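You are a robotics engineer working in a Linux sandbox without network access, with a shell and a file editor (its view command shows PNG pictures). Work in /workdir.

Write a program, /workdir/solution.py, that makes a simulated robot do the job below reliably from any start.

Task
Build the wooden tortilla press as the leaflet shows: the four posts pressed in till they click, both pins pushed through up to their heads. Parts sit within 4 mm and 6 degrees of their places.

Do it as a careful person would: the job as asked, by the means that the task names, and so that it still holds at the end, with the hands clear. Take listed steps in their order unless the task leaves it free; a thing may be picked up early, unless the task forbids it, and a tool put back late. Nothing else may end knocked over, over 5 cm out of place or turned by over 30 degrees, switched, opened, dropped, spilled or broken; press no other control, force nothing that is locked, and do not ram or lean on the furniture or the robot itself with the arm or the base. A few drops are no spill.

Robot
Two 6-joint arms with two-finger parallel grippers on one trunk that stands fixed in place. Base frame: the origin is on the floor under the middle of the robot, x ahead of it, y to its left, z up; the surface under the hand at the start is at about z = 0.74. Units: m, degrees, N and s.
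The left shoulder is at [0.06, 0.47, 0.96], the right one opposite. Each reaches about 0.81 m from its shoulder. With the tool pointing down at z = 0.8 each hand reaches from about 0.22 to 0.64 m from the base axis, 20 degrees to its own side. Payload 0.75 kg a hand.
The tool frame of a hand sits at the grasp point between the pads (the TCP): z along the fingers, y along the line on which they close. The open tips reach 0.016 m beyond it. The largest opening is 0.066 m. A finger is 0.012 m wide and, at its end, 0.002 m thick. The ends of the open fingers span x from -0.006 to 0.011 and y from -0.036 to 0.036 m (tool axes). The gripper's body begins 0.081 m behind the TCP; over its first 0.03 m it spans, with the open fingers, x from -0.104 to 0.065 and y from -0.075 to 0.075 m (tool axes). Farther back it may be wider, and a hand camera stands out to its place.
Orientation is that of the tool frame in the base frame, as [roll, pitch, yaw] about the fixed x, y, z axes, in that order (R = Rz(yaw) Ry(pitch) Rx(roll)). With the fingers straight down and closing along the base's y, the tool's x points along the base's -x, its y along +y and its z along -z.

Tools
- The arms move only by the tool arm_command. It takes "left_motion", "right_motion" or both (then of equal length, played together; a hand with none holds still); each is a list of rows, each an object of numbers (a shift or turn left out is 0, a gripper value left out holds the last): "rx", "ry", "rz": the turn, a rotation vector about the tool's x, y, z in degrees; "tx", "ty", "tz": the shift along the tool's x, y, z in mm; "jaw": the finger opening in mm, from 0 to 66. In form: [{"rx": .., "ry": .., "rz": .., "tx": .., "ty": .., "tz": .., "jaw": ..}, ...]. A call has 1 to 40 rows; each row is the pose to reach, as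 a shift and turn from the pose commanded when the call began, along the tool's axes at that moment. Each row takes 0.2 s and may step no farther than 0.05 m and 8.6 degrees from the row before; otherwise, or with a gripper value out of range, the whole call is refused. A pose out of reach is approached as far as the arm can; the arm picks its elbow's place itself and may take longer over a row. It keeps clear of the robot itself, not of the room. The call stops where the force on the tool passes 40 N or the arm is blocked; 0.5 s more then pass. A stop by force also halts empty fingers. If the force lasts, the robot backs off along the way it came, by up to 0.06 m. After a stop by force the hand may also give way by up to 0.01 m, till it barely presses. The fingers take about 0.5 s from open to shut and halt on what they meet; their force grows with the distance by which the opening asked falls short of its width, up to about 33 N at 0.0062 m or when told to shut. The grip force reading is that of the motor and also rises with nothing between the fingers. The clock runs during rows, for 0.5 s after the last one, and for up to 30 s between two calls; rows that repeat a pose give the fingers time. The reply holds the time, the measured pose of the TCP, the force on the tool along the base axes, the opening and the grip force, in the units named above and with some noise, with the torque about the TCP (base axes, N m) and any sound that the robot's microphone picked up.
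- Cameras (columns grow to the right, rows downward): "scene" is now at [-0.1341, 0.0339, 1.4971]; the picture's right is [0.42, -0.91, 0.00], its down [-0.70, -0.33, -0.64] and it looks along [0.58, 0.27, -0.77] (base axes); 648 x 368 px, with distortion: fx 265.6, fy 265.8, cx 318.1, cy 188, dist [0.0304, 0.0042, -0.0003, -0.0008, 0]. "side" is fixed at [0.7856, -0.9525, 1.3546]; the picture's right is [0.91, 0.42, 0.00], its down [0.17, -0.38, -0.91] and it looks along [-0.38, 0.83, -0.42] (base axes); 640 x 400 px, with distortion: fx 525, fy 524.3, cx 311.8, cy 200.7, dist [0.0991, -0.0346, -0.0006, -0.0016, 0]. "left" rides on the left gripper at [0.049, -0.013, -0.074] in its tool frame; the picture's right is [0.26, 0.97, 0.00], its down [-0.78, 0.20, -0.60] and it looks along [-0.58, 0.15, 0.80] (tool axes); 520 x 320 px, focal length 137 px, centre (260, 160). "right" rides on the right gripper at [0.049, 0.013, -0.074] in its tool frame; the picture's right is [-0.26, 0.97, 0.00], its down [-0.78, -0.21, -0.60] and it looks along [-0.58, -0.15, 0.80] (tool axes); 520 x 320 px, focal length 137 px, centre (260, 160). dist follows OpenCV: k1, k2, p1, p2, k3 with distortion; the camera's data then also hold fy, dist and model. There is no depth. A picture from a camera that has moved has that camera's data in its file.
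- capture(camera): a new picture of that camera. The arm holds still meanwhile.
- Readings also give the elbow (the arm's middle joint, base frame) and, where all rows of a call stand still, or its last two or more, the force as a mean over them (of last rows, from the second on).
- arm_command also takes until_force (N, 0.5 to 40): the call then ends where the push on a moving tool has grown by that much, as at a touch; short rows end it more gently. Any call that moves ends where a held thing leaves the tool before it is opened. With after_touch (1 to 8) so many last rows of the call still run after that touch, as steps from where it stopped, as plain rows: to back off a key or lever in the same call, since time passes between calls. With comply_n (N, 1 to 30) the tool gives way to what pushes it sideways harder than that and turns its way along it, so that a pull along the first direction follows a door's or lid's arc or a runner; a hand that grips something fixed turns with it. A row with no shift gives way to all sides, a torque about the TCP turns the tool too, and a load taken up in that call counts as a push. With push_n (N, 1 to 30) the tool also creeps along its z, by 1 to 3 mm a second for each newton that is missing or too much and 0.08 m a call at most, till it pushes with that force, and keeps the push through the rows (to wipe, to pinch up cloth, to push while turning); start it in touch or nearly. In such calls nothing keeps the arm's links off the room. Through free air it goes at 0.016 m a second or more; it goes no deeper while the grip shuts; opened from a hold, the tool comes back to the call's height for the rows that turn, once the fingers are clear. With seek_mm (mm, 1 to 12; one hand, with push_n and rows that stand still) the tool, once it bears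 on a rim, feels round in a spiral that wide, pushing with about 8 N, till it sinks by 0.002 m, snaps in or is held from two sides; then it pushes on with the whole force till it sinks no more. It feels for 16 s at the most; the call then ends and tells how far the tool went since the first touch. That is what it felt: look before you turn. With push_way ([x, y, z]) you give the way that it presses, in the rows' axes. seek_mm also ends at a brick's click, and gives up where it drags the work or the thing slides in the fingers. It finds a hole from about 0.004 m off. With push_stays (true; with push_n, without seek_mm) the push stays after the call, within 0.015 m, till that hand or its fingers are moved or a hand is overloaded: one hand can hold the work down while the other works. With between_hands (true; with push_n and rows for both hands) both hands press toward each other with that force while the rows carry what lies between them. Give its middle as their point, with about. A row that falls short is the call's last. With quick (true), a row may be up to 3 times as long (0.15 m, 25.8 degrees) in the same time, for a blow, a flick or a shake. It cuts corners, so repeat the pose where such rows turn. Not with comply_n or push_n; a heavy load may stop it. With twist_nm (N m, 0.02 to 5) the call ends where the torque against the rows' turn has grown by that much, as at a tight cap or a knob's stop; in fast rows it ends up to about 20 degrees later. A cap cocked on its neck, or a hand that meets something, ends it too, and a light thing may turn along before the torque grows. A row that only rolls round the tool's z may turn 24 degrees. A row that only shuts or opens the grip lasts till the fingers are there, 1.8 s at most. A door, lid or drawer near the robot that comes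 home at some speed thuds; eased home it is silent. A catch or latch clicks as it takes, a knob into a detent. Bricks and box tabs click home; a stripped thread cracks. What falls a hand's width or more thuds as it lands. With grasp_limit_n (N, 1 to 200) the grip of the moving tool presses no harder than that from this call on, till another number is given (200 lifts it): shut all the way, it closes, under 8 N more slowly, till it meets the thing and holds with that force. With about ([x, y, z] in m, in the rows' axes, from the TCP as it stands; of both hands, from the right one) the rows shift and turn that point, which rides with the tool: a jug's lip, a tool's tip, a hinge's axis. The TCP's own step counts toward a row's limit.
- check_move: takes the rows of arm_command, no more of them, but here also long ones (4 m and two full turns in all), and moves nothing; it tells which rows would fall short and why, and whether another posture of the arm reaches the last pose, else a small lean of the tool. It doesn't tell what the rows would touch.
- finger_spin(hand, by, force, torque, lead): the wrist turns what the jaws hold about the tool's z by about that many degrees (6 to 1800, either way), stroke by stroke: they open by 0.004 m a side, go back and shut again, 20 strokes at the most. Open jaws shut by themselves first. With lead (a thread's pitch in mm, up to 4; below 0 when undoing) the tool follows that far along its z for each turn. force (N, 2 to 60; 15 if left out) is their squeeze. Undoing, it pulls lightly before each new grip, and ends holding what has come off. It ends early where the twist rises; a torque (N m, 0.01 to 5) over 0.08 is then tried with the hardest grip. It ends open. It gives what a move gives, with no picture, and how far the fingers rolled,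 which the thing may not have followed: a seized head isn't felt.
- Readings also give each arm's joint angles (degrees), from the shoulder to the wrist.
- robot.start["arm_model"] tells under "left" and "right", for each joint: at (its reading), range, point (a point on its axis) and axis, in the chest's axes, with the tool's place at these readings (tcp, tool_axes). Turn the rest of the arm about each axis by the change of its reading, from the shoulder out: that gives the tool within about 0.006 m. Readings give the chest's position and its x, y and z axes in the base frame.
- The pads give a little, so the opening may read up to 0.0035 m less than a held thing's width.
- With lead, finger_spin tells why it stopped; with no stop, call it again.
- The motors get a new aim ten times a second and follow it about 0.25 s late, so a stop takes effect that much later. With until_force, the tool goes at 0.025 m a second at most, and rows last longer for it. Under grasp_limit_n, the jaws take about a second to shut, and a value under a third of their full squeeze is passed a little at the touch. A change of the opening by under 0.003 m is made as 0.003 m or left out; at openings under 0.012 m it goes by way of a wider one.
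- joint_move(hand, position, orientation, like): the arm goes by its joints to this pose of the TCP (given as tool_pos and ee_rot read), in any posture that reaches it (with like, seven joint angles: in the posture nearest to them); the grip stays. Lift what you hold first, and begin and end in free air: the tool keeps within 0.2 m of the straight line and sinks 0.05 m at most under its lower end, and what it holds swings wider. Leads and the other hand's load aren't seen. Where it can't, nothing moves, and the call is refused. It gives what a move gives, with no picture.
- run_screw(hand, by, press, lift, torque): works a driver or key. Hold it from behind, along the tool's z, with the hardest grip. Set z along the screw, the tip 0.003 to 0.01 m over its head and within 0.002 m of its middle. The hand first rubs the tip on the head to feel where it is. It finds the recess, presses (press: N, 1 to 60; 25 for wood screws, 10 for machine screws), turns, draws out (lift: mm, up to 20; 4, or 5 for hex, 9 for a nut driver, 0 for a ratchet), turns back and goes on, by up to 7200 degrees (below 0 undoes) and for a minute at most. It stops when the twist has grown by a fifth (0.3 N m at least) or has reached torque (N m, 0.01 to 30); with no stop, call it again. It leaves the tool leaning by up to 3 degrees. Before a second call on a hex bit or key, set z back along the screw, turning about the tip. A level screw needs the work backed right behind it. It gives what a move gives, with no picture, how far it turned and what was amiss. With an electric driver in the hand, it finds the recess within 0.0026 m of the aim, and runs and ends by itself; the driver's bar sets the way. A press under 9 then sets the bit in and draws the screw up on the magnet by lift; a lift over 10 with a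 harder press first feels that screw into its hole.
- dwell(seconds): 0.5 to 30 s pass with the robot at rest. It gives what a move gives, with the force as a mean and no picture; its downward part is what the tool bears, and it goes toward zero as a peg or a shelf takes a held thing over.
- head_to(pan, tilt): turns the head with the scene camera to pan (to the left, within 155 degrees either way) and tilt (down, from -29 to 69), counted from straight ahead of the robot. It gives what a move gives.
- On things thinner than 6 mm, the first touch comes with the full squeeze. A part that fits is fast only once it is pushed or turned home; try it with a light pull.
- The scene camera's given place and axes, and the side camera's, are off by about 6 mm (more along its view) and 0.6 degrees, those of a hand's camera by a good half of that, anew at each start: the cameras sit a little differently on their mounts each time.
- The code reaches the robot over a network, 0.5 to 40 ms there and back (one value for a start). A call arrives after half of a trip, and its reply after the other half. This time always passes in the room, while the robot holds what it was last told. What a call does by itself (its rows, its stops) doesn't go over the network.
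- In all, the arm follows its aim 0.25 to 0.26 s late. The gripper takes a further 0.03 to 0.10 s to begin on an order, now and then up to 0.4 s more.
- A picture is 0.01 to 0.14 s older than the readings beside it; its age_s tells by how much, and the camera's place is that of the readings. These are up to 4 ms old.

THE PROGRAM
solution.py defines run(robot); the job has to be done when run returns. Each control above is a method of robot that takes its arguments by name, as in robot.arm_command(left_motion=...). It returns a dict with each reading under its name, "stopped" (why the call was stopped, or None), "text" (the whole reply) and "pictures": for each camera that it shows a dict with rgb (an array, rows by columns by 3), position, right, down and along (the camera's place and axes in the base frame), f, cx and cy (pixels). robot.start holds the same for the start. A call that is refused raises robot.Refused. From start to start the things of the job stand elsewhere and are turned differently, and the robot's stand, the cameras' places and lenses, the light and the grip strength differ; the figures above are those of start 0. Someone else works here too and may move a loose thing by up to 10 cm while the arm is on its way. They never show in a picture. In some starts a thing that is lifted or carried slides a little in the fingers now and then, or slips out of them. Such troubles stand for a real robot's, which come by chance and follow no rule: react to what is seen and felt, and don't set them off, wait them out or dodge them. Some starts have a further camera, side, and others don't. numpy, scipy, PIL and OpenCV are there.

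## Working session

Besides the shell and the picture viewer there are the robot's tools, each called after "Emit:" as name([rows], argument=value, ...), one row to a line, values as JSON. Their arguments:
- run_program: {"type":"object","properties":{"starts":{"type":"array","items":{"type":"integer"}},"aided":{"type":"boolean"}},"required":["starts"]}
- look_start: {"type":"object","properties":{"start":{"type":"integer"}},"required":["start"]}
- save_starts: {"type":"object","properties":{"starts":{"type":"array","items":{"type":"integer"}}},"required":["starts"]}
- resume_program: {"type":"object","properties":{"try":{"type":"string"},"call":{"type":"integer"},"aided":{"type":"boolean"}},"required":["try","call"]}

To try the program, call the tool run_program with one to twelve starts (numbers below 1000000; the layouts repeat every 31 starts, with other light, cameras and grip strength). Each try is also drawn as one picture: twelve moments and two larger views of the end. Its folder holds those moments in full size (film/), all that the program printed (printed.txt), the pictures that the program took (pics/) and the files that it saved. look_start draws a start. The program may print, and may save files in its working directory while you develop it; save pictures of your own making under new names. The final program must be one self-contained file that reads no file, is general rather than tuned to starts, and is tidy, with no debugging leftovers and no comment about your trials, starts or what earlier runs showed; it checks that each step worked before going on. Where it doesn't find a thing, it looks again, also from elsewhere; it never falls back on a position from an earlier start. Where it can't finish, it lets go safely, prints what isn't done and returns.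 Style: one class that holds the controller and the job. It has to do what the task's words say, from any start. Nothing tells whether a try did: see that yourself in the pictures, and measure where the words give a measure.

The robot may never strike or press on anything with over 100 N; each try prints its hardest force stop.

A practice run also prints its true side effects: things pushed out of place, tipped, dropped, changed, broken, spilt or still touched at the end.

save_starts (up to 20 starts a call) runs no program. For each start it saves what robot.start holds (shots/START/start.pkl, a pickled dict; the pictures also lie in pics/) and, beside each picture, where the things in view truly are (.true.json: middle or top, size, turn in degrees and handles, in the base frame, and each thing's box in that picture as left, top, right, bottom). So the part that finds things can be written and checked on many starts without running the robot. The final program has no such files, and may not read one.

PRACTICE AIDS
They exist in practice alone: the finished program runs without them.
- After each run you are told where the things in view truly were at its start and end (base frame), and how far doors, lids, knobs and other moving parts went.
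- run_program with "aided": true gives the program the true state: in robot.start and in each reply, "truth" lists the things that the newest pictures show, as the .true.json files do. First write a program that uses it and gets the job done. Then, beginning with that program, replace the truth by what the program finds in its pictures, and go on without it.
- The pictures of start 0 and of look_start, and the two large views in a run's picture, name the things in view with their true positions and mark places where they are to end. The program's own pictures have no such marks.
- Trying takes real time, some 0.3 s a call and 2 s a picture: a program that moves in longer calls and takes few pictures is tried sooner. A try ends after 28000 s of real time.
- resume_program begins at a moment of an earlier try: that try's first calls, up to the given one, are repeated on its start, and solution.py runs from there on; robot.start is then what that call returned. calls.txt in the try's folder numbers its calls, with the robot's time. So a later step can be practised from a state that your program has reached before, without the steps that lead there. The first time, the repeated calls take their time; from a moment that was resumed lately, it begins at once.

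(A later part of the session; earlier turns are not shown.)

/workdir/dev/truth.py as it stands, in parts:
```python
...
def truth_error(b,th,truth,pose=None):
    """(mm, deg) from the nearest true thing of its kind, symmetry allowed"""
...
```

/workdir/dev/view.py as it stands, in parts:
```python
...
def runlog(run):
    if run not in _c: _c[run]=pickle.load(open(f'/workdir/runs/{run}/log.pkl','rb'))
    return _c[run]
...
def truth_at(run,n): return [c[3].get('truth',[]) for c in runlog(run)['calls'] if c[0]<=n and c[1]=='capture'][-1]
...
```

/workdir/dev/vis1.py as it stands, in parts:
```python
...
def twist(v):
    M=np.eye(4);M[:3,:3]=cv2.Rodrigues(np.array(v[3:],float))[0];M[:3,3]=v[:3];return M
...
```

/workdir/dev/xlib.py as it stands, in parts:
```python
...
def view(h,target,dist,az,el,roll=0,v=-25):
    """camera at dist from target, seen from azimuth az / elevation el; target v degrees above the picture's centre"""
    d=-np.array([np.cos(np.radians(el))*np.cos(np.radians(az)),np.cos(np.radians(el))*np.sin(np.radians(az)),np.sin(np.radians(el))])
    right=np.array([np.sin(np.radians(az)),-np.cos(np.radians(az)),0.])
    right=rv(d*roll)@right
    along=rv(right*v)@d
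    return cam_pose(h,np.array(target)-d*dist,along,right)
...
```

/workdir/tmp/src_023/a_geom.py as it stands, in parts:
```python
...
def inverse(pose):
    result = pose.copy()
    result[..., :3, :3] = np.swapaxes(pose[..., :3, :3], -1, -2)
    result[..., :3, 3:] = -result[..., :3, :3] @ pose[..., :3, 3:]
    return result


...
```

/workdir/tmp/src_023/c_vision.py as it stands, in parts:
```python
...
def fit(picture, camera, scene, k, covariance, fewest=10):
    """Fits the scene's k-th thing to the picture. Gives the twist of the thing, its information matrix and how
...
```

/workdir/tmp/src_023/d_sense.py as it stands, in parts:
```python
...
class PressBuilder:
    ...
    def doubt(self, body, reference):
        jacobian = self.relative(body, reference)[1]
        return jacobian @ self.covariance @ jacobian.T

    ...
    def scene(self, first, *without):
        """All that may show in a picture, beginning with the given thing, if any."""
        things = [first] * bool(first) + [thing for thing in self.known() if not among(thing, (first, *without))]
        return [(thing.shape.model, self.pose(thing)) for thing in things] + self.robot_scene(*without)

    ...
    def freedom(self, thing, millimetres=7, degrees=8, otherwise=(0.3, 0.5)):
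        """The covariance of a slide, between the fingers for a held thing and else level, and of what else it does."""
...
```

```bash
cd /workdir && sed -n 95,206p src/c_vision.py; cat > dev/ownpin.py <<'E'
from dev.view import *
import dev.view
np.set_printoptions(precision=1,suppress=True,linewidth=200)
for d in sorted(sum((glob.glob(f'/workdir/runs/{r}_start*') for r in sys.argv[1:]),[])):
    run=d.split('/')[-1];L=runlog(run);last=None;k=0
    for n in sorted(L['snaps']):
        cam=L['snaps'][n][2]
        if cam=='scene': continue
        b=top(run,n) if n not in L['tops'] else None
        if b is None: continue
        arm=b.arms[cam];t=arm.held
        if not(t and t.kind=='pin'): k=0;continue
        k+=1
        if k>2: continue
        b,p,foc=at(run,n);arm=b.arms[cam];t=arm.held
        pose=b.pose(p['camera']);sc=b.scene(t);dd=2*b.doubt(t,p['camera'])+t.shape.blur
        r=fit(p,pose,sc,0,dd);w=fit(p,pose,sc,0,dd+b.freedom(t))
        g=inverse(t.pose)
        f=lambda r:'%.2f/%3d y%5.1f z%5.1f rx%5.1f'%(r.share,r.count,r.twist[1]*1e3,r.twist[2]*1e3,np.degrees(r.twist[3])) if r else 'none'
        print(run,n,k,'grip y%5.1f x%2.0f'%(g[1,3]*1e3,g[1,0]),f(r),'|',f(w),'| true err %.0f'%truth_error(b,t,truth_at(run,n))[0])
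    dev.view._c.clear()
E
./py dev/ownpin.py 023 024
```

```text
    pull = picture["f"] / points[:, 2:] * np.c_[normals, -(normals * points[:, :2]).sum(1) / points[:, 2]]
    pull = pull @ relative[:3, :3]
    shine = shine_shifts(model, index, sight[index], pull)
    pixels = pixels + normals * shine.sum(1, keepdims=True)
    return Record(pixels=pixels[good], normals=normals[good], sides=lit[:, good], shine=shine[good],
                  jacobian=np.c_[pull, np.cross(edges[index, :3], pull)][good])


def responses(picture, edges, reach):
    """For places on each edge's normal, half a pixel apart: how much they look like that edge, the same by the plain
    step in colour, which peaks right on the edge, and the colours there."""
    offsets = np.arange(-reach - 1, reach + 1.01, 0.5)
    image = picture.setdefault("float", picture["rgb"].astype(np.float32))
    colours = 0
    for aside in (-1, 0, 1):
        centres = edges.pixels + aside * edges.normals[:, ::-1] * [1, -1]
        grid = (centres[:, None] + edges.normals[:, None] * offsets[:, None]).astype(np.float32)
        colours = colours + cv2.remap(image, grid, None, cv2.INTER_LINEAR, borderMode=cv2.BORDER_REPLICATE) / 3
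    seen = features(colours)
    step, likeness = seen[:, 4:] - seen[:, :-4], 0
    for expected in np.swapaxes(features(edges.sides[1]) - features(edges.sides[0]), 0, 1):
        scale = np.c_[np.full(len(expected), 0.2), np.repeat(0.1 + 0.22 * norm(expected[:, 1:], axis=1)[:, None], 2, 1)]
        actual, wanted = step / scale[:, None], (expected / scale)[:, None]
        part = np.clip((actual * wanted).sum(2) / ((wanted ** 2).sum(2) + 1e-6), 0.5, 1.4)
        likeness = np.maximum(likeness, np.exp(-0.5 * ((actual - part[..., None] * wanted) ** 2).sum(2)))
    plain_step = colours[:, 4:] - colours[:, :-4]
    return offsets[2:-2], norm(step, axis=2) * likeness, norm(plain_step, axis=2) * likeness, colours


def match(picture, edges, reach):
    """The offset in pixels and the strength of the best edge near each sample."""
    offsets, response, steep, colours = responses(picture, edges, reach)
    rows = np.arange(len(response))
    peak = (steep >= np.roll(steep, 1, 1)) & (steep > np.roll(steep, -1, 1))
    peak[:, [0, -1]] = False
    best = (np.sqrt(response) * peak * np.exp(-0.5 * (offsets / reach) ** 2)).argmax(1)
    slope = np.einsum("nsc,nc->ns", colours[:, 3:-1] - colours[:, 1:-3], colours[rows, best + 4] - colours[rows, best])
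    window = np.clip(best[:, None] + np.arange(-3, 4), 0, len(offsets) - 1)
    weight = np.maximum(slope[rows[:, None], window], 0)
    weight = np.maximum(weight - 0.3 * weight.max(1, keepdims=True), 0) + 1e-9
    return (weight * offsets[window]).sum(1) / weight.sum(1), response[rows, best] * peak[rows, best]


def root(covariance):
    values, vectors = np.linalg.eigh(covariance)
    return vectors * np.sqrt(np.maximum(values, 1e-14))


def search(picture, edges, factor):
    """The twist that lays the samples best on edges, by a random search that narrows. The factor is the root of the
    twist's covariance."""
    thin = slice(None, None, len(edges.pixels) // 200 + 1)
    edges = Record(pixels=edges.pixels[thin], normals=edges.normals[thin], sides=edges.sides[:, thin],
                   jacobian=edges.jacobian[thin])
    moves = (edges.jacobian @ factor).astype(np.float32)
    scatter = np.percentile(norm(moves, axis=1), 80)
    if scatter < 0.7:
        return np.zeros(len(factor))
    reach = int(np.clip(3.5 * scatter, 4, 40))
    response = np.minimum(responses(picture, edges, reach)[1], 0.15).astype(np.float32)
    response[:, [0, -1]] = 0
    random = np.random.default_rng(0)
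    trials = random.normal(size=(int(np.clip(400 * scatter, 400, 4000)), len(factor)))
    first = np.arange(len(moves)) * response.shape[1]
    for blur, scale in ((0.6, 0.5), (0.45, 0.3), (0.3, 0.15), (0.15, 0.08), (0, 0)):
        soft = cv2.GaussianBlur(response, (0, 1), max(1.0, blur * min(scatter, 12))).ravel()
        places = np.clip(2 * (trials.astype(np.float32) @ moves.T + reach) + 0.5, 0, 4 * reach).astype(int)
        score = soft[first + places].sum(1) - 0.03 * (trials ** 2).sum(1)
        best = np.vstack([trials[np.argsort(-score)[:19]], np.zeros(len(factor))])
        trials = np.vstack([best, np.repeat(best, 40, 0)
                            + scale * random.normal(size=(800, len(factor))) * random.random((800, 1))])
    return factor @ best[0]


def fit(picture, camera, scene, k, covariance, fewest=10):
    """Fits the scene's k-th thing to the picture. Gives the twist of the thing, its information matrix and how
    many of its edges were met; None where too little of it shows. The shifts of a shine are fitted along."""
    model, pose = scene[k]

    def sample(twist):
        edges = outline(picture, camera, scene[:k] + [(model, pose @ from_twist(twist[:6]))] + scene[k + 1:], k)
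        if len(twist) > 6:
            edges.pixels += edges.normals * (edges.shine @ twist[6:])[:, None]
        edges.jacobian = np.c_[edges.jacobian, edges.shine]
        return edges

    edges = sample(np.zeros(6))
    if len(edges.pixels) < fewest:
        return None
    extra = np.eye(edges.shine.shape[1])
    factor = block_diag(root(covariance), extra)
    twist = search(picture, edges, factor)
    for reach in (3, 2, 1.5) if twist.any() else (2,):
        edges = sample(twist) if twist.any() else edges
        if len(edges.pixels) < fewest:
            return None
        offsets, strength = match(picture, edges, reach)
        trust, start = np.clip(strength / 0.15, 0, 1) ** 2 * (strength > 0.025), twist
        for _ in range(6):
            misses = offsets - edges.jacobian @ (twist - start)
            weight = trust / (1 + (misses / (0.3 * reach)) ** 2) ** 2 / 0.6 ** 2
            information = edges.jacobian.T @ (edges.jacobian * weight[:, None])
            evidence = edges.jacobian.T @ (weight * offsets) + information @ start
            twist = factor @ np.linalg.solve(factor.T @ information @ factor + np.eye(len(twist)), factor.T @ evidence)
    slack = np.clip(0.4 * MM * norm(edges.jacobian[:, :3], axis=1), 0.8, 1.3)
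    met = np.clip((strength - 0.015) / 0.05, 0, 1) * (np.abs(offsets - edges.jacobian @ (twist - start)) < slack)
    plain = np.clip(norm(features(edges.sides[1, :, 0]) - features(edges.sides[0, :, 0]), axis=1) / 0.4, 0.25, 1)
    lost = information[:6, 6:] @ np.linalg.inv(information[6:, 6:] + extra) @ information[6:, :6]
    return Record(relative=inverse(camera) @ pose @ from_twist(twist[:6]), twist=twist[:6],
                  information=information[:6, :6] - lost, slope=(evidence - information @ twist)[:6], count=len(met),
                  share=met @ plain / plain.sum())

023_start62 314 1 grip y 39.4 x-1 0.87/ 82 y  0.2 z  0.4 rx -0.3 | 0.86/ 82 y  0.2 z  0.5 rx -0.0 | true err 4
023_start62 317 2 grip y 39.4 x-1 0.96/ 82 y  0.2 z  0.4 rx  0.1 | 0.96/ 82 y  0.3 z  0.6 rx  1.2 | true err 4
023_start62 343 1 grip y -9.7 x-1 0.82/ 63 y  0.2 z -0.3 rx  0.3 | 0.80/ 68 y  0.1 z  0.1 rx  3.1 | true err 4
023_start62 345 2 grip y -9.7 x-1 0.86/ 59 y -0.1 z -0.4 rx  0.4 | 0.89/ 62 y -0.2 z  0.1 rx  3.9 | true err 4
023_start62 501 1 grip y 40.4 x-1 0.83/ 84 y  0.3 z  1.0 rx -0.2 | 0.89/ 82 y  0.4 z  1.1 rx  0.7 | true err 4
023_start62 504 2 grip y 40.4 x-1 0.82/ 84 y  0.3 z  1.0 rx  0.2 | 0.89/ 82 y  0.5 z  1.1 rx  1.1 | true err 4
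023_start62 531 1 grip y-17.2 x 1 0.94/ 78 y  1.0 z -0.6 rx  0.6 | 0.86/ 86 y  1.2 z -0.5 rx  1.8 | true err 3
023_start62 533 2 grip y-17.2 x 1 0.95/ 64 y  1.1 z -0.6 rx  0.5 | 0.93/ 65 y  1.2 z -0.6 rx  1.4 | true err 3
023_start63 293 1 grip y 40.8 x-1 0.92/ 85 y  0.1 z  1.0 rx  0.0 | 0.92/ 85 y  0.3 z  1.2 rx  1.2 | true err 3
023_start63 295 2 grip y 40.8 x-1 0.84/ 85 y  0.1 z  1.1 rx -0.0 | 0.82/ 85 y  0.3 z  1.2 rx  0.8 | true err 3
023_start63 300 1 grip y 40.5 x-1 0.87/ 85 y -0.3 z  1.2 rx -0.1 | 0.86/ 85 y -0.2 z  1.5 rx  0.2 | true err 3
023_start63 305 1 grip y 40.2 x-1 0.92/ 85 y -0.7 z  0.5 rx  0.0 | 0.92/ 86 y -0.5 z  0.6 rx  1.1 | true err 4
023_start63 308 1 grip y 40.0 x-1 0.92/ 85 y -0.9 z  0.7 rx -0.3 | 0.91/ 86 y -0.7 z  1.1 rx  1.5 | true err 4
023_start63 311 1 grip y 39.9 x-1 0.88/ 85 y -1.1 z  0.7 rx -0.4 | 0.91/ 85 y -1.0 z  0.9 rx  0.4 | true err 4
023_start63 329 1 grip y-17.7 x 1 0.86/ 81 y -0.2 z  1.0 rx -0.9 | 0.88/ 80 y  0.5 z  3.5 rx  1.7 | true err 4
023_start63 331 2 grip y-17.7 x 1 0.84/ 69 y -0.1 z  1.0 rx -0.9 | 0.82/ 66 y  0.4 z  3.1 rx  1.4 | true err 4
023_start63 431 1 grip y 41.0 x-1 0.87/ 86 y -0.0 z  0.9 rx -0.4 | 0.88/ 85 y -0.0 z  1.0 rx -0.1 | true err 3
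023_start63 434 2 grip y 41.0 x-1 0.97/ 85 y  0.0 z  1.0 rx  0.2 | 0.97/ 85 y  0.2 z  1.1 rx  1.3 | true err 4
023_start63 438 1 grip y 40.9 x-1 0.97/ 85 y -0.2 z  0.8 rx -0.3 | 0.97/ 85 y -0.1 z  1.0 rx -0.0 | true err 4
023_start63 447 1 grip y 40.8 x-1 0.99/ 85 y -0.2 z  0.8 rx  0.2 | 0.99/ 85 y -0.1 z  1.1 rx  1.4 | true err 3
023_start63 450 1 grip y 40.4 x-1 0.96/ 87 y -0.6 z  0.8 rx -0.1 | 0.97/ 85 y -0.3 z  1.1 rx  1.7 | true err 3
023_start63 453 1 grip y 40.1 x-1 0.97/ 87 y -0.8 z  0.7 rx -0.0 | 0.93/ 85 y -0.6 z  1.0 rx  1.7 | true err 3
023_start63 472 1 grip y-18.1 x 1 0.93/ 96 y  0.1 z  0.8 rx -0.9 | 0.94/ 96 y  0.1 z  1.1 rx -1.2 | true err 3
023_start63 474 2 grip y-18.1 x 1 0.94/ 81 y  0.1 z  0.4 rx -1.2 | 0.90/ 75 y  0.4 z  1.1 rx -1.4 | true err 3
023_start67 309 1 grip y 40.8 x-1 0.89/ 86 y -0.6 z  0.4 rx -0.3 | 0.92/ 86 y -0.6 z  0.4 rx -0.0 | true err 6
023_start67 312 2 grip y 40.8 x-1 0.97/ 86 y -0.6 z  0.4 rx  0.1 | 0.97/ 86 y -0.5 z  0.4 rx  0.4 | true err 5
023_start67 338 1 grip y-11.4 x-1 0.96/ 24 y  0.5 z -0.3 rx  0.5 | 0.93/ 24 y  0.8 z -0.4 rx  1.9 | true err 6
023_start67 340 2 grip y-11.4 x-1 0.79/ 24 y  0.2 z -0.5 rx  0.7 | 0.92/ 24 y  0.5 z -0.5 rx  1.5 | true err 6
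023_start67 442 1 grip y 39.4 x-1 0.95/ 85 y -0.8 z -0.4 rx -0.2 | 0.95/ 85 y -0.8 z -0.4 rx -0.8 | true err 7
023_start67 444 2 grip y 39.4 x-1 0.92/ 84 y -0.8 z -0.3 rx  0.1 | 0.93/ 84 y -0.8 z -0.3 rx -0.2 | true err 5
023_start67 448 1 grip y 39.5 x-1 0.94/ 85 y -0.6 z  0.0 rx  0.1 | 0.95/ 84 y -0.6 z  0.0 rx -0.0 | true err 6
023_start67 452 1 grip y 39.6 x-1 0.98/ 84 y -0.4 z  0.3 rx  0.3 | 0.98/ 84 y -0.4 z  0.3 rx  0.7 | true err 6
023_start67 455 1 grip y 39.6 x-1 0.96/ 85 y -0.4 z  0.2 rx  0.1 | 0.96/ 84 y -0.4 z  0.3 rx  0.5 | true err 6
023_start67 458 1 grip y 39.7 x-1 0.97/ 85 y -0.3 z  0.1 rx  0.2 | 0.97/ 84 y -0.2 z  0.1 rx  1.0 | true err 6
023_start67 476 1 grip y-18.2 x 1 0.89/ 85 y  0.3 z  0.6 rx -0.3 | 0.91/ 85 y  0.4 z  1.0 rx -0.2 | true err 6
023_start67 478 2 grip y-18.2 x 1 0.87/ 67 y  0.3 z  0.2 rx -0.6 | 0.90/ 61 y  0.5 z  0.6 rx  0.5 | true err 6
023_start68 366 1 grip y 40.6 x-1 0.92/ 85 y  0.0 z  1.2 rx -1.0 | 0.91/ 85 y  0.1 z  1.3 rx -0.3 | true err 3
023_start68 369 2 grip y 40.6 x-1 0.91/ 85 y  0.1 z  1.0 rx -0.0 | 0.94/ 85 y  0.3 z  1.1 rx  0.9 | true err 6
023_start68 400 1 grip y-15.2 x 1 0.72/ 83 y  0.5 z  0.8 rx  0.7 | 0.73/ 85 y  0.9 z  2.1 rx  1.3 | true err 6
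023_start68 402 2 grip y-15.2 x 1 0.81/ 69 y  0.5 z  0.5 rx  0.4 | 0.80/ 71 y  0.8 z  1.3 rx  1.0 | true err 5
023_start68 551 1 grip y 40.6 x-1 0.94/ 86 y -0.4 z  1.2 rx -0.1 | 0.97/ 87 y  0.0 z  1.9 rx  2.6 | true err 3
023_start68 554 2 grip y 40.6 x-1 0.97/ 86 y -0.4 z  1.1 rx -0.2 | 0.98/ 88 y -0.1 z  1.5 rx  1.5 | true err 7
023_start68 580 1 grip y-14.9 x 1 0.88/ 92 y  0.2 z  0.7 rx -0.4 | 0.88/ 92 y  0.3 z  1.2 rx  0.2 | true err 5
023_start68 582 2 grip y-14.9 x 1 0.94/ 76 y  0.2 z  0.5 rx -0.4 | 0.91/ 76 y  0.3 z  1.0 rx  0.0 | true err 6
023_start70 300 1 grip y 40.7 x-1 0.83/ 86 y -1.1 z  0.3 rx -0.1 | 0.82/ 86 y -1.1 z  0.4 rx  0.1 | true err 3
023_start70 303 2 grip y 40.7 x-1 0.91/ 86 y -1.1 z  0.2 rx -0.0 | 0.93/ 86 y -1.1 z  0.2 rx -0.1 | true err 7
023_start70 327 1 grip y -9.3 x-1 0.86/ 33 y  0.4 z -0.2 rx  0.5 | 0.95/ 27 y  0.5 z -0.3 rx  1.0 | true err 6
023_start70 329 2 grip y -9.3 x-1 0.83/ 33 y  0.2 z -0.5 rx  0.7 | 0.94/ 28 y  0.6 z -0.8 rx  1.1 | true err 6
023_start70 443 1 grip y 40.0 x-1 0.86/ 84 y -0.5 z -0.4 rx  0.9 | 0.84/ 84 y -0.4 z -0.3 rx  1.4 | true err 2
023_start70 445 2 grip y 40.0 x-1 0.91/ 84 y -0.6 z -0.5 rx  0.6 | 0.92/ 84 y -0.6 z -0.6 rx  0.5 | true err 3
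023_start70 449 1 grip y 40.0 x-1 0.91/ 84 y -0.9 z  0.6 rx -0.3 | 0.92/ 84 y -0.8 z  0.7 rx -0.1 | true err 4
023_start70 454 1 grip y 38.2 x-1 0.94/ 84 y -2.8 z  0.5 rx -1.0 | 0.95/ 84 y -2.9 z  0.3 rx -1.5 | true err 6
023_start70 457 1 grip y 37.5 x-1 0.93/ 84 y -3.5 z  0.7 rx -0.8 | 0.94/ 84 y -3.8 z  0.2 rx -3.2 | true err 8
023_start70 460 1 grip y 36.9 x-1 0.93/ 83 y -4.1 z  0.6 rx -0.5 | 0.94/ 84 y -4.5 z -0.1 rx -3.3 | true err 9
023_start70 463 1 grip y 36.1 x-1 0.91/ 84 y -4.9 z  0.6 rx -0.6 | 0.93/ 84 y -5.5 z -0.3 rx -4.6 | true err 10
023_start70 466 1 grip y 35.8 x-1 0.93/ 84 y -5.3 z  0.0 rx -0.2 | 0.96/ 84 y -5.7 z -0.8 rx -2.6 | true err 10
023_start70 469 1 grip y 36.6 x-1 0.91/ 84 y -4.8 z -0.2 rx -0.1 | 0.91/ 85 y -5.4 z -1.4 rx -4.0 | true err 10
023_start70 472 1 grip y 37.0 x-1 0.89/ 85 y -4.7 z -0.3 rx -0.0 | 0.90/ 86 y -5.3 z -1.5 rx -4.1 | true err 11
023_start70 475 1 grip y 37.1 x-1 0.89/ 85 y -4.6 z  0.1 rx -0.3 | 0.93/ 85 y -5.6 z -1.6 rx -5.7 | true err 11
023_start70 478 1 grip y 37.3 x-1 0.75/ 85 y -4.7 z  0.1 rx -0.0 | 0.87/ 85 y -5.6 z -2.0 rx -4.2 | true err 12
023_start70 528 1 grip y -5.9 x-1 0.87/ 38 y  0.8 z -0.5 rx -0.2 | 0.89/ 39 y  1.1 z -1.1 rx -0.4 | true err 4
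023_start70 531 2 grip y -5.9 x-1 0.89/ 38 y  0.8 z -0.4 rx  0.1 | 0.92/ 39 y  1.2 z -1.3 rx -1.2 | true err 5
023_start70 535 1 grip y -7.8 x-1 0.82/ 38 y -0.4 z -0.8 rx -0.2 | 0.91/ 38 y -0.5 z -0.7 rx  2.4 | true err 5
023_start70 540 1 grip y -8.1 x-1 0.88/ 38 y -0.5 z -0.8 rx -0.3 | 0.90/ 36 y -0.0 z -1.9 rx -2.4 | true err 5
023_start70 543 1 grip y -7.9 x-1 0.84/ 39 y -0.2 z -0.3 rx  0.0 | 0.91/ 30 y  0.4 z -1.5 rx -1.4 | true err 5
023_start70 546 1 grip y -7.5 x-1 0.88/ 38 y  0.2 z -0.1 rx -0.1 | 0.89/ 36 y  0.9 z -1.6 rx -3.4 | true err 4
023_start70 565 1 grip y-17.0 x 1 0.86/ 89 y  0.2 z -0.0 rx -0.3 | 0.81/ 91 y  0.8 z  1.1 rx  2.6 | true err 5
023_start70 567 2 grip y-17.0 x 1 0.79/ 74 y  0.3 z -0.1 rx  0.0 | 0.63/ 67 y  0.7 z  0.7 rx  2.2 | true err 4
023_start72 300 1 grip y 39.2 x-1 0.86/ 85 y -0.6 z  0.3 rx -0.1 | 0.85/ 83 y -0.6 z  0.3 rx -0.1 | true err 1
023_start72 302 2 grip y 39.2 x-1 0.93/ 85 y -0.6 z  0.4 rx -0.0 | 0.90/ 85 y -0.6 z  0.5 rx  0.1 | true err 1
023_start72 326 1 grip y-10.0 x-1 0.93/ 31 y  0.3 z -0.1 rx  0.1 | 0.98/ 32 y  0.6 z -0.1 rx  4.5 | true err 1
023_start72 328 2 grip y-10.0 x-1 0.84/ 37 y  0.0 z -0.3 rx  0.3 | 0.93/ 36 y  0.2 z -0.3 rx  4.9 | true err 1
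023_start72 414 1 grip y-11.7 x 1 0.74/121 y  0.0 z -0.5 rx  0.3 | 0.77/119 y -0.8 z -2.5 rx  1.4 | true err 1
023_start72 418 2 grip y-11.7 x 1 0.80/118 y  0.2 z -0.3 rx  0.1 | 0.90/107 y -1.2 z -3.2 rx  1.4 | true err 1
023_start72 431 1 grip y 30.0 x-1 0.88/ 70 y  0.1 z  0.1 rx  0.4 | 0.88/ 70 y  0.1 z  0.1 rx  0.5 | true err 1
< truncated lines 188-212 >
... y  2.7 z  4.5 rx -1.4 | true err 4
023_start81 301 2 grip y 32.6 x 1 0.94/ 50 y  1.2 z -0.4 rx -0.1 | 0.85/ 52 y  1.2 z -1.1 rx -0.2 | true err 5
023_start81 325 1 grip y-18.2 x 1 0.88/ 90 y  0.2 z  0.1 rx  0.1 | 0.89/ 86 y  0.0 z -0.3 rx  1.9 | true err 4
023_start81 327 2 grip y-18.1 x 1 0.97/ 74 y  0.2 z -0.4 rx  0.2 | 0.87/ 68 y  0.9 z  3.1 rx -3.6 | true err 4
023_start81 440 1 grip y 32.5 x 1 0.70/ 48 y -0.1 z -0.3 rx  1.0 | 0.94/ 51 y  2.5 z  3.4 rx  0.1 | true err 4
023_start81 442 2 grip y 32.5 x 1 0.93/ 50 y -0.1 z -0.4 rx  0.1 | 0.96/ 50 y -0.1 z -2.0 rx -0.4 | true err 5
023_start81 467 1 grip y-18.1 x 1 0.80/ 91 y  0.3 z -0.0 rx  0.1 | 0.78/ 90 y  0.2 z  0.0 rx  0.3 | true err 4
023_start81 469 2 grip y-18.0 x 1 0.90/ 74 y  0.3 z -0.3 rx -0.0 | 0.91/ 73 y  0.2 z -0.6 rx -0.3 | true err 4
023_start84 286 1 grip y -8.6 x 1 0.49/127 y -1.3 z -0.1 rx -0.9 | 0.55/126 y -2.9 z -1.1 rx  1.2 | true err 5
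023_start84 289 2 grip y -8.6 x 1 0.65/125 y -1.1 z -0.3 rx  0.6 | 0.68/125 y -1.3 z -0.3 rx  1.6 | true err 3
023_start84 295 1 grip y -8.2 x 1 0.74/125 y -0.3 z  0.1 rx  0.3 | 0.72/126 y -0.3 z  0.2 rx  0.8 | true err 3
023_start84 300 1 grip y -8.2 x 1 0.68/125 y -0.4 z  0.3 rx  0.2 | 0.62/127 y -0.9 z -0.1 rx  2.0 | true err 3
023_start84 303 1 grip y -7.8 x 1 0.74/107 y -0.4 z  0.2 rx  0.4 | 0.75/108 y -0.9 z -0.2 rx  3.1 | true err 3
023_start84 306 1 grip y -7.5 x 1 0.72/ 94 y -0.3 z  0.3 rx  0.1 | 0.72/ 94 y -0.9 z -0.1 rx  1.7 | true err 4
023_start84 426 1 grip y 31.9 x 1 0.99/ 51 y  1.0 z  0.8 rx -0.5 | 0.86/ 54 y  3.9 z  1.6 rx  0.1 | true err 5
023_start84 429 2 grip y 31.9 x 1 0.94/ 52 y  1.3 z -0.0 rx -0.3 | 0.94/ 52 y  1.5 z -0.8 rx -0.9 | true err 3
023_start84 458 1 grip y-14.2 x 1 0.92/ 85 y -1.4 z -0.3 rx  0.1 | 0.94/ 88 y -1.8 z -1.2 rx -0.3 | true err 5
023_start84 460 2 grip y-14.2 x 1 0.91/ 70 y -1.2 z -0.4 rx  0.1 | 0.92/ 72 y -1.6 z -1.7 rx -1.1 | true err 4
023_start89 307 1 grip y 39.2 x-1 0.96/ 84 y -0.7 z  0.7 rx -0.3 | 0.99/ 82 y -0.6 z  0.8 rx  0.4 | true err 6
023_start89 309 2 grip y 39.2 x-1 0.82/ 84 y -0.7 z  0.8 rx -0.0 | 0.85/ 83 y -0.6 z  0.9 rx  0.6 | true err 6
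023_start89 337 1 grip y-16.9 x 1 0.89/ 79 y  0.4 z  0.9 rx -0.6 | 0.78/ 86 y  0.7 z  2.2 rx  0.7 | true err 6
023_start89 339 2 grip y-16.9 x 1 0.87/ 64 y  0.4 z  0.7 rx -0.4 | 0.89/ 65 y  0.7 z  3.0 rx  0.9 | true err 6
023_start89 420 1 grip y 40.6 x-1 0.83/ 84 y  0.2 z  0.8 rx  0.2 | 0.93/ 84 y  0.3 z  0.9 rx  0.7 | true err 5
023_start89 422 2 grip y 40.6 x-1 0.86/ 84 y  0.2 z  0.9 rx  0.0 | 0.85/ 84 y  0.3 z  1.0 rx  0.9 | true err 6
023_start89 427 1 grip y 40.9 x-1 0.89/ 84 y  0.5 z  0.9 rx -0.2 | 0.88/ 84 y  0.7 z  1.2 rx  1.1 | true err 6
023_start89 432 1 grip y 40.7 x-1 0.92/ 84 y  0.4 z  0.0 rx  0.2 | 0.90/ 84 y  0.6 z  0.1 rx  1.2 | true err 6
023_start89 435 1 grip y 40.5 x-1 0.98/ 84 y  0.2 z  0.2 rx  0.1 | 0.93/ 84 y  0.3 z  0.2 rx  1.1 | true err 6
023_start89 454 1 grip y-17.5 x 1 0.86/ 80 y  0.6 z  0.1 rx  0.1 | 0.87/ 80 y  1.0 z  1.0 rx  1.5 | true err 7
023_start89 456 2 grip y-17.6 x 1 0.78/ 66 y  0.6 z -0.2 rx  0.3 | 0.78/ 74 y  0.5 z -0.5 rx -0.2 | true err 7
023_start90 298 1 grip y 39.7 x-1 0.92/ 82 y -0.4 z  1.1 rx -0.5 | 0.96/ 83 y -0.4 z  1.1 rx -0.2 | true err 1
023_start90 301 2 grip y 39.7 x-1 0.93/ 82 y -0.4 z  1.0 rx -0.7 | 0.80/ 83 y -0.4 z  1.0 rx -0.3 | true err 2
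023_start90 335 1 grip y-16.6 x 1 0.96/ 90 y  0.1 z  0.1 rx  0.2 | 0.95/ 91 y -0.1 z -0.6 rx  2.1 | true err 2
023_start90 337 2 grip y-16.5 x 1 0.92/ 77 y  0.1 z -0.6 rx  0.3 | 0.91/ 78 y -0.1 z -1.5 rx  1.6 | true err 2
023_start90 468 1 grip y-10.6 x 1 0.80/125 y -0.3 z -0.9 rx -0.5 | 0.78/125 y -0.2 z -1.0 rx -1.5 | true err 2
023_start90 471 2 grip y-10.6 x 1 0.87/119 y -0.3 z -0.6 rx  0.9 | 0.88/117 y -0.7 z -1.3 rx  1.6 | true err 4
023_start90 483 1 grip y 33.4 x 1 0.45/ 46 y  0.3 z  0.1 rx  0.8 | 0.65/ 51 y  5.4 z  0.5 rx -0.1 | true err 4
023_start90 488 1 grip y 33.7 x 1 0.84/ 44 y  0.4 z  0.6 rx -0.4 | 0.83/ 46 y  0.6 z  1.4 rx -0.9 | true err 4
023_start90 490 2 grip y 33.7 x 1 0.89/ 45 y  0.7 z  0.8 rx -0.3 | 0.87/ 46 y  1.0 z  1.5 rx -0.6 | true err 4
023_start90 515 1 grip y-10.5 x-1 0.62/ 29 y -0.1 z -0.1 rx  0.2 | 0.79/ 30 y -1.3 z  2.1 rx  2.9 | true err 4
023_start90 517 2 grip y-10.5 x-1 0.75/ 31 y -0.5 z -0.3 rx  0.4 | 0.74/ 33 y -0.7 z -0.0 rx  0.8 | true err 4
024_start100 458 1 grip y-11.1 x 1 0.85/115 y -0.2 z -0.2 rx -0.9 | 0.92/121 y -5.4 z-12.7 rx -2.2 | true err 11
024_start100 460 2 grip y-11.1 x 1 0.65/118 y  2.2 z -2.0 rx -2.6 | 0.75/120 y -5.4 z-12.4 rx -1.5 | true err 11
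024_start100 484 1 grip y -7.3 x 1 0.84/120 y  0.2 z -0.2 rx -0.5 | 0.88/120 y -1.4 z -4.7 rx -1.1 | true err 2
024_start100 486 2 grip y -7.3 x 1 0.82/121 y  0.2 z -0.1 rx -0.9 | 0.84/126 y -2.5 z -6.5 rx -1.4 | true err 2
024_start100 515 1 grip y-12.0 x-1 0.86/ 18 y -0.8 z  0.6 rx -0.4 | 0.91/ 19 y -2.6 z  3.3 rx  0.4 | true err 2
024_start100 517 2 grip y-12.1 x-1 0.69/ 17 y -0.4 z  0.2 rx -0.2 | 0.82/ 19 y -0.6 z  0.7 rx  1.3 | true err 2
024_start100 629 1 grip y -6.9 x-1 0.89/ 42 y  0.2 z -0.1 rx -0.8 | 0.95/ 42 y  0.1 z  0.2 rx  2.0 | true err 3
024_start100 631 2 grip y -6.9 x-1 0.81/ 42 y  0.1 z -0.2 rx  0.9 | 0.88/ 42 y  0.4 z -0.3 rx  3.5 | true err 3
024_start100 635 1 grip y -6.9 x-1 0.87/ 41 y  0.2 z  0.0 rx -0.6 | 0.91/ 42 y  0.8 z -0.6 rx  1.5 | true err 2
024_start100 639 2 grip y -6.8 x-1 0.89/ 41 y  0.2 z  0.1 rx -0.6 | 0.85/ 42 y  0.6 z -0.3 rx -1.0 | true err 2
024_start100 666 1 grip y-21.2 x 1 0.86/ 76 y -0.3 z  0.4 rx -0.1 | 0.84/ 76 y -0.2 z  1.2 rx  1.8 | true err 3
024_start100 668 2 grip y-21.3 x 1 0.84/ 61 y -0.3 z  0.8 rx -0.5 | 0.85/ 62 y -0.4 z  1.6 rx  0.5 | true err 3
024_start102 643 1 grip y 39.8 x-1 0.91/ 82 y  0.3 z  0.4 rx  0.3 | 0.92/ 82 y  0.3 z  0.5 rx  0.8 | true err 5
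024_start102 645 2 grip y 39.8 x-1 0.94/ 82 y  0.3 z  0.4 rx  0.5 | 0.91/ 83 y  0.3 z  0.4 rx  1.1 | true err 10
024_start102 672 1 grip y-18.2 x 1 0.88/ 90 y  0.1 z -0.1 rx  0.3 | 0.87/ 90 y  0.1 z -0.2 rx  0.4 | true err 9
024_start102 674 2 grip y-18.2 x 1 0.89/ 74 y  0.0 z  0.1 rx  0.3 | 0.89/ 74 y  0.1 z  0.3 rx  0.5 | true err 9
024_start102 794 1 grip y 40.6 x-1 0.33/ 94 y -2.0 z -1.4 rx  0.7 | 0.53/104 y -6.4 z -5.3 rx  6.0 | true err 26
024_start102 796 2 grip y 40.6 x-1 0.36/ 86 y -0.1 z -2.8 rx  3.0 | 0.37/108 y -5.6 z -3.2 rx  3.1 | true err 27
024_start102 980 1 grip y 32.0 x 1 0.78/ 52 y  1.7 z  0.6 rx -0.4 | 0.84/ 52 y  2.3 z  6.8 rx -3.7 | true err 9
024_start102 992 1 grip y 32.7 x 1 0.91/ 48 y  0.6 z -0.3 rx  0.2 | 0.77/ 51 y  1.0 z -1.9 rx  0.8 | true err 6
024_start102 994 2 grip y 32.7 x 1 0.77/ 50 y  0.8 z -0.5 rx  0.1 | 0.77/ 50 y  0.9 z -2.7 rx  2.1 | true err 7
024_start102 1000 1 grip y 32.6 x 1 0.87/ 48 y -0.1 z  0.1 rx  0.2 | 0.87/ 48 y -0.4 z  0.1 rx  1.3 | true err 8
024_start102 1003 2 grip y 32.7 x 1 0.79/ 54 y  3.1 z -1.5 rx  0.1 | 0.80/ 54 y  3.9 z -0.1 rx  2.0 | true err 9
024_start102 1066 1 grip y 27.2 x-1 0.77/ 84 y -0.1 z  0.8 rx  0.4 | 0.76/ 84 y -0.2 z  1.0 rx  1.0 | true err 5
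024_start102 1069 2 grip y 27.2 x-1 0.93/ 83 y  0.2 z -0.1 rx -0.1 | 0.93/ 85 y  0.4 z -0.6 rx -0.9 | true err 4
024_start102 1095 1 grip y -8.8 x-1 0.83/ 41 y  0.9 z -2.1 rx  1.8 | 0.89/ 40 y  1.5 z -2.6 rx  2.0 | true err 4
024_start102 1097 2 grip y -8.8 x-1 0.86/ 42 y  0.6 z -1.9 rx  2.0 | 0.88/ 41 y  1.3 z -2.4 rx  2.6 | true err 3
024_start102 1119 1 grip y-18.4 x 1 0.90/ 22 y  0.1 z -0.0 rx  0.1 | 0.88/ 20 y  0.4 z  0.4 rx  2.3 | true err 3
024_start102 1121 2 grip y-18.4 x 1 0.68/ 19 y  0.1 z -0.2 rx  0.2 | 0.74/ 16 y  0.5 z  1.0 rx  2.2 | true err 3
024_start104 494 1 grip y 40.7 x-1 0.88/ 84 y -0.4 z  1.3 rx -0.8 | 0.87/ 85 y -0.3 z  1.3 rx -0.5 | true err 1
024_start104 496 2 grip y 40.7 x-1 0.94/ 84 y -0.3 z  1.4 rx -0.3 | 0.89/ 84 y -0.1 z  1.5 rx  0.6 | true err 1
024_start104 520 1 grip y-10.5 x-1 0.89/ 34 y -0.1 z  0.2 rx  0.1 | 0.91/ 35 y  0.1 z  0.1 rx  2.9 | true err 1
024_start104 522 2 grip y-10.4 x-1 0.87/ 35 y -0.4 z -0.1 rx -0.0 | 0.91/ 35 y  0.1 z -0.4 rx  2.8 | true err 1
024_start104 634 1 grip y 40.0 x-1 0.81/ 84 y -0.2 z  1.1 rx -0.1 | 0.82/ 84 y -0.2 z  1.2 rx  0.6 | true err 1
024_start104 636 2 grip y 40.0 x-1 0.89/ 83 y -0.2 z  1.2 rx -0.0 | 0.88/ 84 y -0.2 z  1.2 rx  0.6 | true err 1
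024_start104 664 1 grip y-17.3 x 1 0.90/ 93 y  0.3 z -0.1 rx  0.7 | 0.89/ 92 y  0.2 z -0.3 rx  1.8 | true err 1
024_start104 666 2 grip y-17.3 x 1 0.93/ 87 y  0.3 z -0.8 rx  0.3 | 0.93/ 84 y  0.4 z -0.2 rx -0.9 | true err 2
024_start105 355 1 grip y -6.2 x-1 0.88/ 37 y  0.3 z -0.6 rx  1.6 | 0.91/ 36 y  1.0 z -2.0 rx -0.4 | true err 4
024_start105 391 1 grip y 31.6 x-1 0.84/ 84 y  0.4 z  0.8 rx  0.2 | 0.83/ 73 y  0.5 z  1.0 rx  1.4 | true err 7
024_start105 394 2 grip y 31.6 x-1 0.80/ 84 y  0.4 z  0.9 rx -0.0 | 0.79/ 84 y  0.3 z  1.1 rx  0.2 | true err 5
024_start105 420 1 grip y-17.2 x 1 0.75/ 83 y  0.6 z  1.1 rx -1.2 | 0.69/ 90 y  1.7 z  4.4 rx  1.9 | true err 6
024_start105 422 2 grip y-17.2 x 1 0.74/ 67 y  0.2 z  0.5 rx -1.0 | 0.69/ 75 y  1.3 z  3.8 rx -0.9 | true err 6
024_start105 540 1 grip y 26.5 x 1 0.06/ 59 y -0.0 z -0.1 rx -0.1 | 0.23/ 40 y  1.7 z 10.6 rx 16.0 | true err 3
024_start105 542 2 grip y 26.5 x 1 0.13/ 64 y -0.7 z  0.1 rx -0.8 | 0.11/ 61 y  0.2 z -1.1 rx -0.7 | true err 3
024_start106 446 1 grip y 39.3 x-1 0.81/ 81 y -0.0 z -0.2 rx  0.5 | 0.82/ 81 y  0.0 z -0.1 rx  0.8 | true err 9
024_start106 448 2 grip y 39.3 x-1 0.86/ 85 y  0.0 z -3.7 rx  4.2 | 0.78/ 91 y  0.3 z -3.3 rx  7.8 | true err 10
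024_start106 483 1 grip y-18.1 x 1 0.88/ 84 y  0.2 z  0.2 rx -0.1 | 0.85/ 84 y  0.4 z  0.7 rx  1.3 | true err 9
024_start106 485 2 grip y-18.1 x 1 0.90/ 71 y  0.2 z -0.1 rx  0.1 | 0.88/ 72 y  0.3 z -0.1 rx  0.4 | true err 9
024_start106 564 1 grip y 11.9 x 1 0.88/ 64 y -0.8 z  0.6 rx  0.7 | 0.88/ 60 y -0.9 z  3.7 rx  3.0 | true err 9
024_start106 567 2 grip y 11.9 x 1 0.75/ 65 y  0.5 z  1.0 rx -1.9 | 0.81/ 62 y  0.6 z  4.7 rx -4.0 | true err 8
024_start106 593 1 grip y-10.8 x-1 0.83/ 57 y -0.8 z -0.3 rx  0.6 | 0.67/ 66 y -1.3 z  0.8 rx  1.9 | true err 8
024_start106 595 2 grip y-10.9 x-1 0.78/ 53 y -1.2 z -0.1 rx  0.3 | 0.84/ 52 y -1.1 z  0.0 rx  0.8 | true err 8
024_start108 371 1 grip y 31.8 x 1 0.52/ 52 y  2.0 z -0.5 rx  1.4 | 0.60/ 53 y  3.0 z  1.1 rx  1.7 | true err 3
024_start108 373 2 grip y 31.8 x 1 0.70/ 52 y  1.5 z -0.3 rx  1.1 | 0.72/ 52 y  2.6 z  0.6 rx  2.7 | true err 5
024_start108 399 1 grip y -9.6 x-1 0.91/ 31 y  0.4 z  0.1 rx  0.3 | 0.93/ 32 y  0.2 z  0.4 rx  1.4 | true err 4
024_start108 401 2 grip y -9.5 x-1 0.90/ 32 y -0.1 z  0.0 rx  0.0 | 0.89/ 34 y  0.3 z -0.2 rx  1.9 | true err 4
024_start108 542 1 grip y 40.3 x-1 0.94/ 89 y -0.1 z  1.5 rx -0.7 | 0.91/ 89 y -0.1 z  1.5 rx -0.2 | true err 3
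024_start108 544 2 grip y 40.3 x-1 0.93/ 85 y -0.1 z  1.5 rx -0.7 | 0.93/ 88 y -0.0 z  1.7 rx  0.3 | true err 4
024_start108 568 1 grip y-18.2 x 1 0.87/ 87 y  0.9 z  0.1 rx  0.0 | 0.65/ 90 y  1.0 z  0.3 rx  0.2 | true err 4
024_start108 570 2 grip y-18.2 x 1 0.80/ 74 y  0.9 z -0.3 rx  0.0 | 0.91/ 74 y  0.9 z -0.6 rx -0.2 | true err 3
024_start110 412 1 grip y 40.1 x-1 0.91/ 85 y -0.2 z  2.8 rx -1.1 | 0.91/ 84 y  0.0 z  3.0 rx  1.0 | true err 2
024_start110 415 2 grip y 40.1 x-1 0.77/ 85 y -0.2 z  2.7 rx -0.8 | 0.81/ 85 y -0.0 z  2.9 rx  0.9 | true err 4
024_start110 459 1 grip y-18.1 x 1 0.74/ 83 y  0.6 z  0.2 rx  0.1 | 0.83/ 86 y  0.4 z  0.3 rx -2.1 | true err 4
024_start110 461 2 grip y-18.1 x 1 0.81/ 71 y  0.5 z  0.1 rx -0.3 | 0.82/ 71 y  0.5 z  0.5 rx -2.9 | true err 4
024_start110 594 1 grip y 41.7 x-1 0.93/ 88 y -0.3 z  1.1 rx -0.4 | 0.93/ 88 y -0.0 z  1.6 rx  1.5 | true err 2
024_start110 597 2 grip y 41.7 x-1 0.84/ 88 y -0.3 z -0.3 rx  1.1 | 0.79/ 96 y  0.3 z  0.8 rx  5.1 | true err 2
024_start110 623 1 grip y-18.5 x 1 0.75/ 83 y  0.8 z  0.9 rx -0.5 | 0.70/ 90 y  1.1 z  1.7 rx  1.7 | true err 2
024_start110 625 2 grip y-18.4 x 1 0.76/ 65 y  0.8 z  0.6 rx -0.4 | 0.78/ 65 y  0.8 z  1.2 rx -1.4 | true err 3
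024_start113 429 1 grip y 31.9 x 1 0.76/ 50 y  0.6 z  0.5 rx -0.4 | 0.84/ 50 y  1.8 z  5.2 rx -2.2 | true err 4
024_start113 431 2 grip y 31.9 x 1 0.80/ 48 y  0.4 z  1.0 rx -0.9 | 0.78/ 48 y  0.7 z  5.1 rx -2.2 | true err 2
024_start113 455 1 grip y-17.8 x 1 0.84/ 82 y  0.3 z  0.2 rx -0.8 | 0.81/ 84 y  0.5 z  4.0 rx -2.8 | true err 4
024_start113 457 2 grip y-17.8 x 1 0.74/ 66 y  0.5 z  0.6 rx -0.8 | 0.82/ 68 y  0.6 z  4.4 rx -2.8 | true err 4
024_start113 706 1 grip y-12.4 x 1 0.71/120 y -0.4 z  0.3 rx  2.7 | 0.71/114 y -2.9 z -4.7 rx  5.3 | true err 6
024_start113 708 2 grip y-12.4 x 1 0.65/113 y -0.8 z  0.2 rx  4.0 | 0.67/109 y -1.4 z -0.1 rx  8.2 | true err 5
024_start95 324 1 grip y 40.4 x-1 0.86/ 84 y -0.8 z  1.2 rx -0.7 | 0.93/ 85 y -0.8 z  1.2 rx -0.5 | true err 1
024_start95 326 2 grip y 40.4 x-1 0.91/ 84 y -0.9 z  1.3 rx -0.8 | 0.96/ 84 y -0.9 z  1.3 rx -0.8 | true err 2
024_start95 351 1 grip y-10.6 x-1 0.81/ 28 y  0.1 z  0.1 rx -0.0 | 0.85/ 28 y  0.2 z  0.1 rx  2.5 | true err 2
024_start95 353 2 grip y-10.6 x-1 0.75/ 28 y  0.2 z  0.1 rx  0.2 | 0.76/ 28 y -0.0 z  0.5 rx  1.9 | true err 2
024_start95 430 1 grip y 40.6 x-1 0.86/ 84 y  0.1 z  0.9 rx -0.4 | 0.86/ 84 y  0.2 z  1.0 rx  0.8 | true err 2
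024_start95 432 2 grip y 40.6 x-1 0.94/ 84 y  0.2 z  0.9 rx  0.6 | 0.82/ 84 y  0.4 z  1.3 rx  2.3 | true err 2
024_start95 436 1 grip y 40.2 x-1 0.95/ 84 y -0.4 z  1.0 rx -0.4 | 0.95/ 84 y -0.4 z  1.2 rx -0.2 | true err 2
024_start95 443 1 grip y 40.3 x-1 0.97/ 84 y -0.3 z  1.3 rx -0.7 | 0.94/ 84 y -0.2 z  1.6 rx  0.3 | true err 3
024_start95 451 1 grip y 40.0 x-1 0.95/ 84 y -0.6 z  1.0 rx -0.3 | 0.95/ 84 y -0.4 z  1.4 rx  0.6 | true err 2
024_start95 454 1 grip y 39.7 x-1 0.83/ 84 y -0.8 z  1.2 rx -0.6 | 0.92/ 83 y -0.3 z  2.5 rx  2.9 | true err 2
024_start95 457 1 grip y 39.4 x-1 0.96/ 84 y -1.1 z  1.2 rx -0.3 | 0.94/ 84 y -0.8 z  1.5 rx  1.9 | true err 1
024_start95 475 1 grip y-17.4 x 1 0.84/ 88 y -2.2 z  0.3 rx  0.1 | 0.86/ 86 y  0.2 z  0.4 rx -1.4 | true err 2
024_start95 477 2 grip y-17.4 x 1 0.78/ 71 y  0.1 z  0.0 rx -0.5 | 0.91/ 70 y  0.1 z -0.2 rx -1.4 | true err 1
024_start96 331 1 grip y 31.8 x 1 0.62/ 52 y  1.2 z  0.5 rx -0.2 | 0.64/ 50 y  0.2 z  4.6 rx -0.2 | true err 2
024_start96 333 2 grip y 31.8 x 1 0.78/ 52 y  2.0 z -0.3 rx  0.8 | 0.76/ 53 y  3.1 z  1.0 rx  2.1 | true err 1
024_start96 365 1 grip y-14.9 x 1 0.87/ 95 y  0.4 z -0.1 rx  0.4 | 0.87/ 95 y  0.4 z -0.1 rx  0.6 | true err 2
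024_start96 367 2 grip y-14.9 x 1 0.96/ 78 y  0.3 z -0.4 rx  0.4 | 0.96/ 78 y  0.3 z -0.4 rx  0.5 | true err 2
024_start96 472 1 grip y 39.7 x-1 0.94/ 84 y -0.1 z  0.2 rx  0.2 | 0.93/ 84 y -0.1 z  0.3 rx  0.7 | true err 2
024_start96 474 2 grip y 39.7 x-1 0.77/ 84 y -0.2 z -0.8 rx  0.9 | 0.85/ 84 y -0.2 z -1.0 rx  0.2 | true err 2
024_start96 507 1 grip y-17.5 x 1 0.91/ 87 y  0.2 z -0.1 rx -0.0 | 0.90/ 91 y  0.4 z  0.2 rx  0.7 | true err 2
024_start96 509 2 grip y-17.5 x 1 0.90/ 76 y  0.3 z -0.5 rx  0.2 | 0.91/ 76 y  0.3 z -0.8 rx  0.2 | true err 2
```

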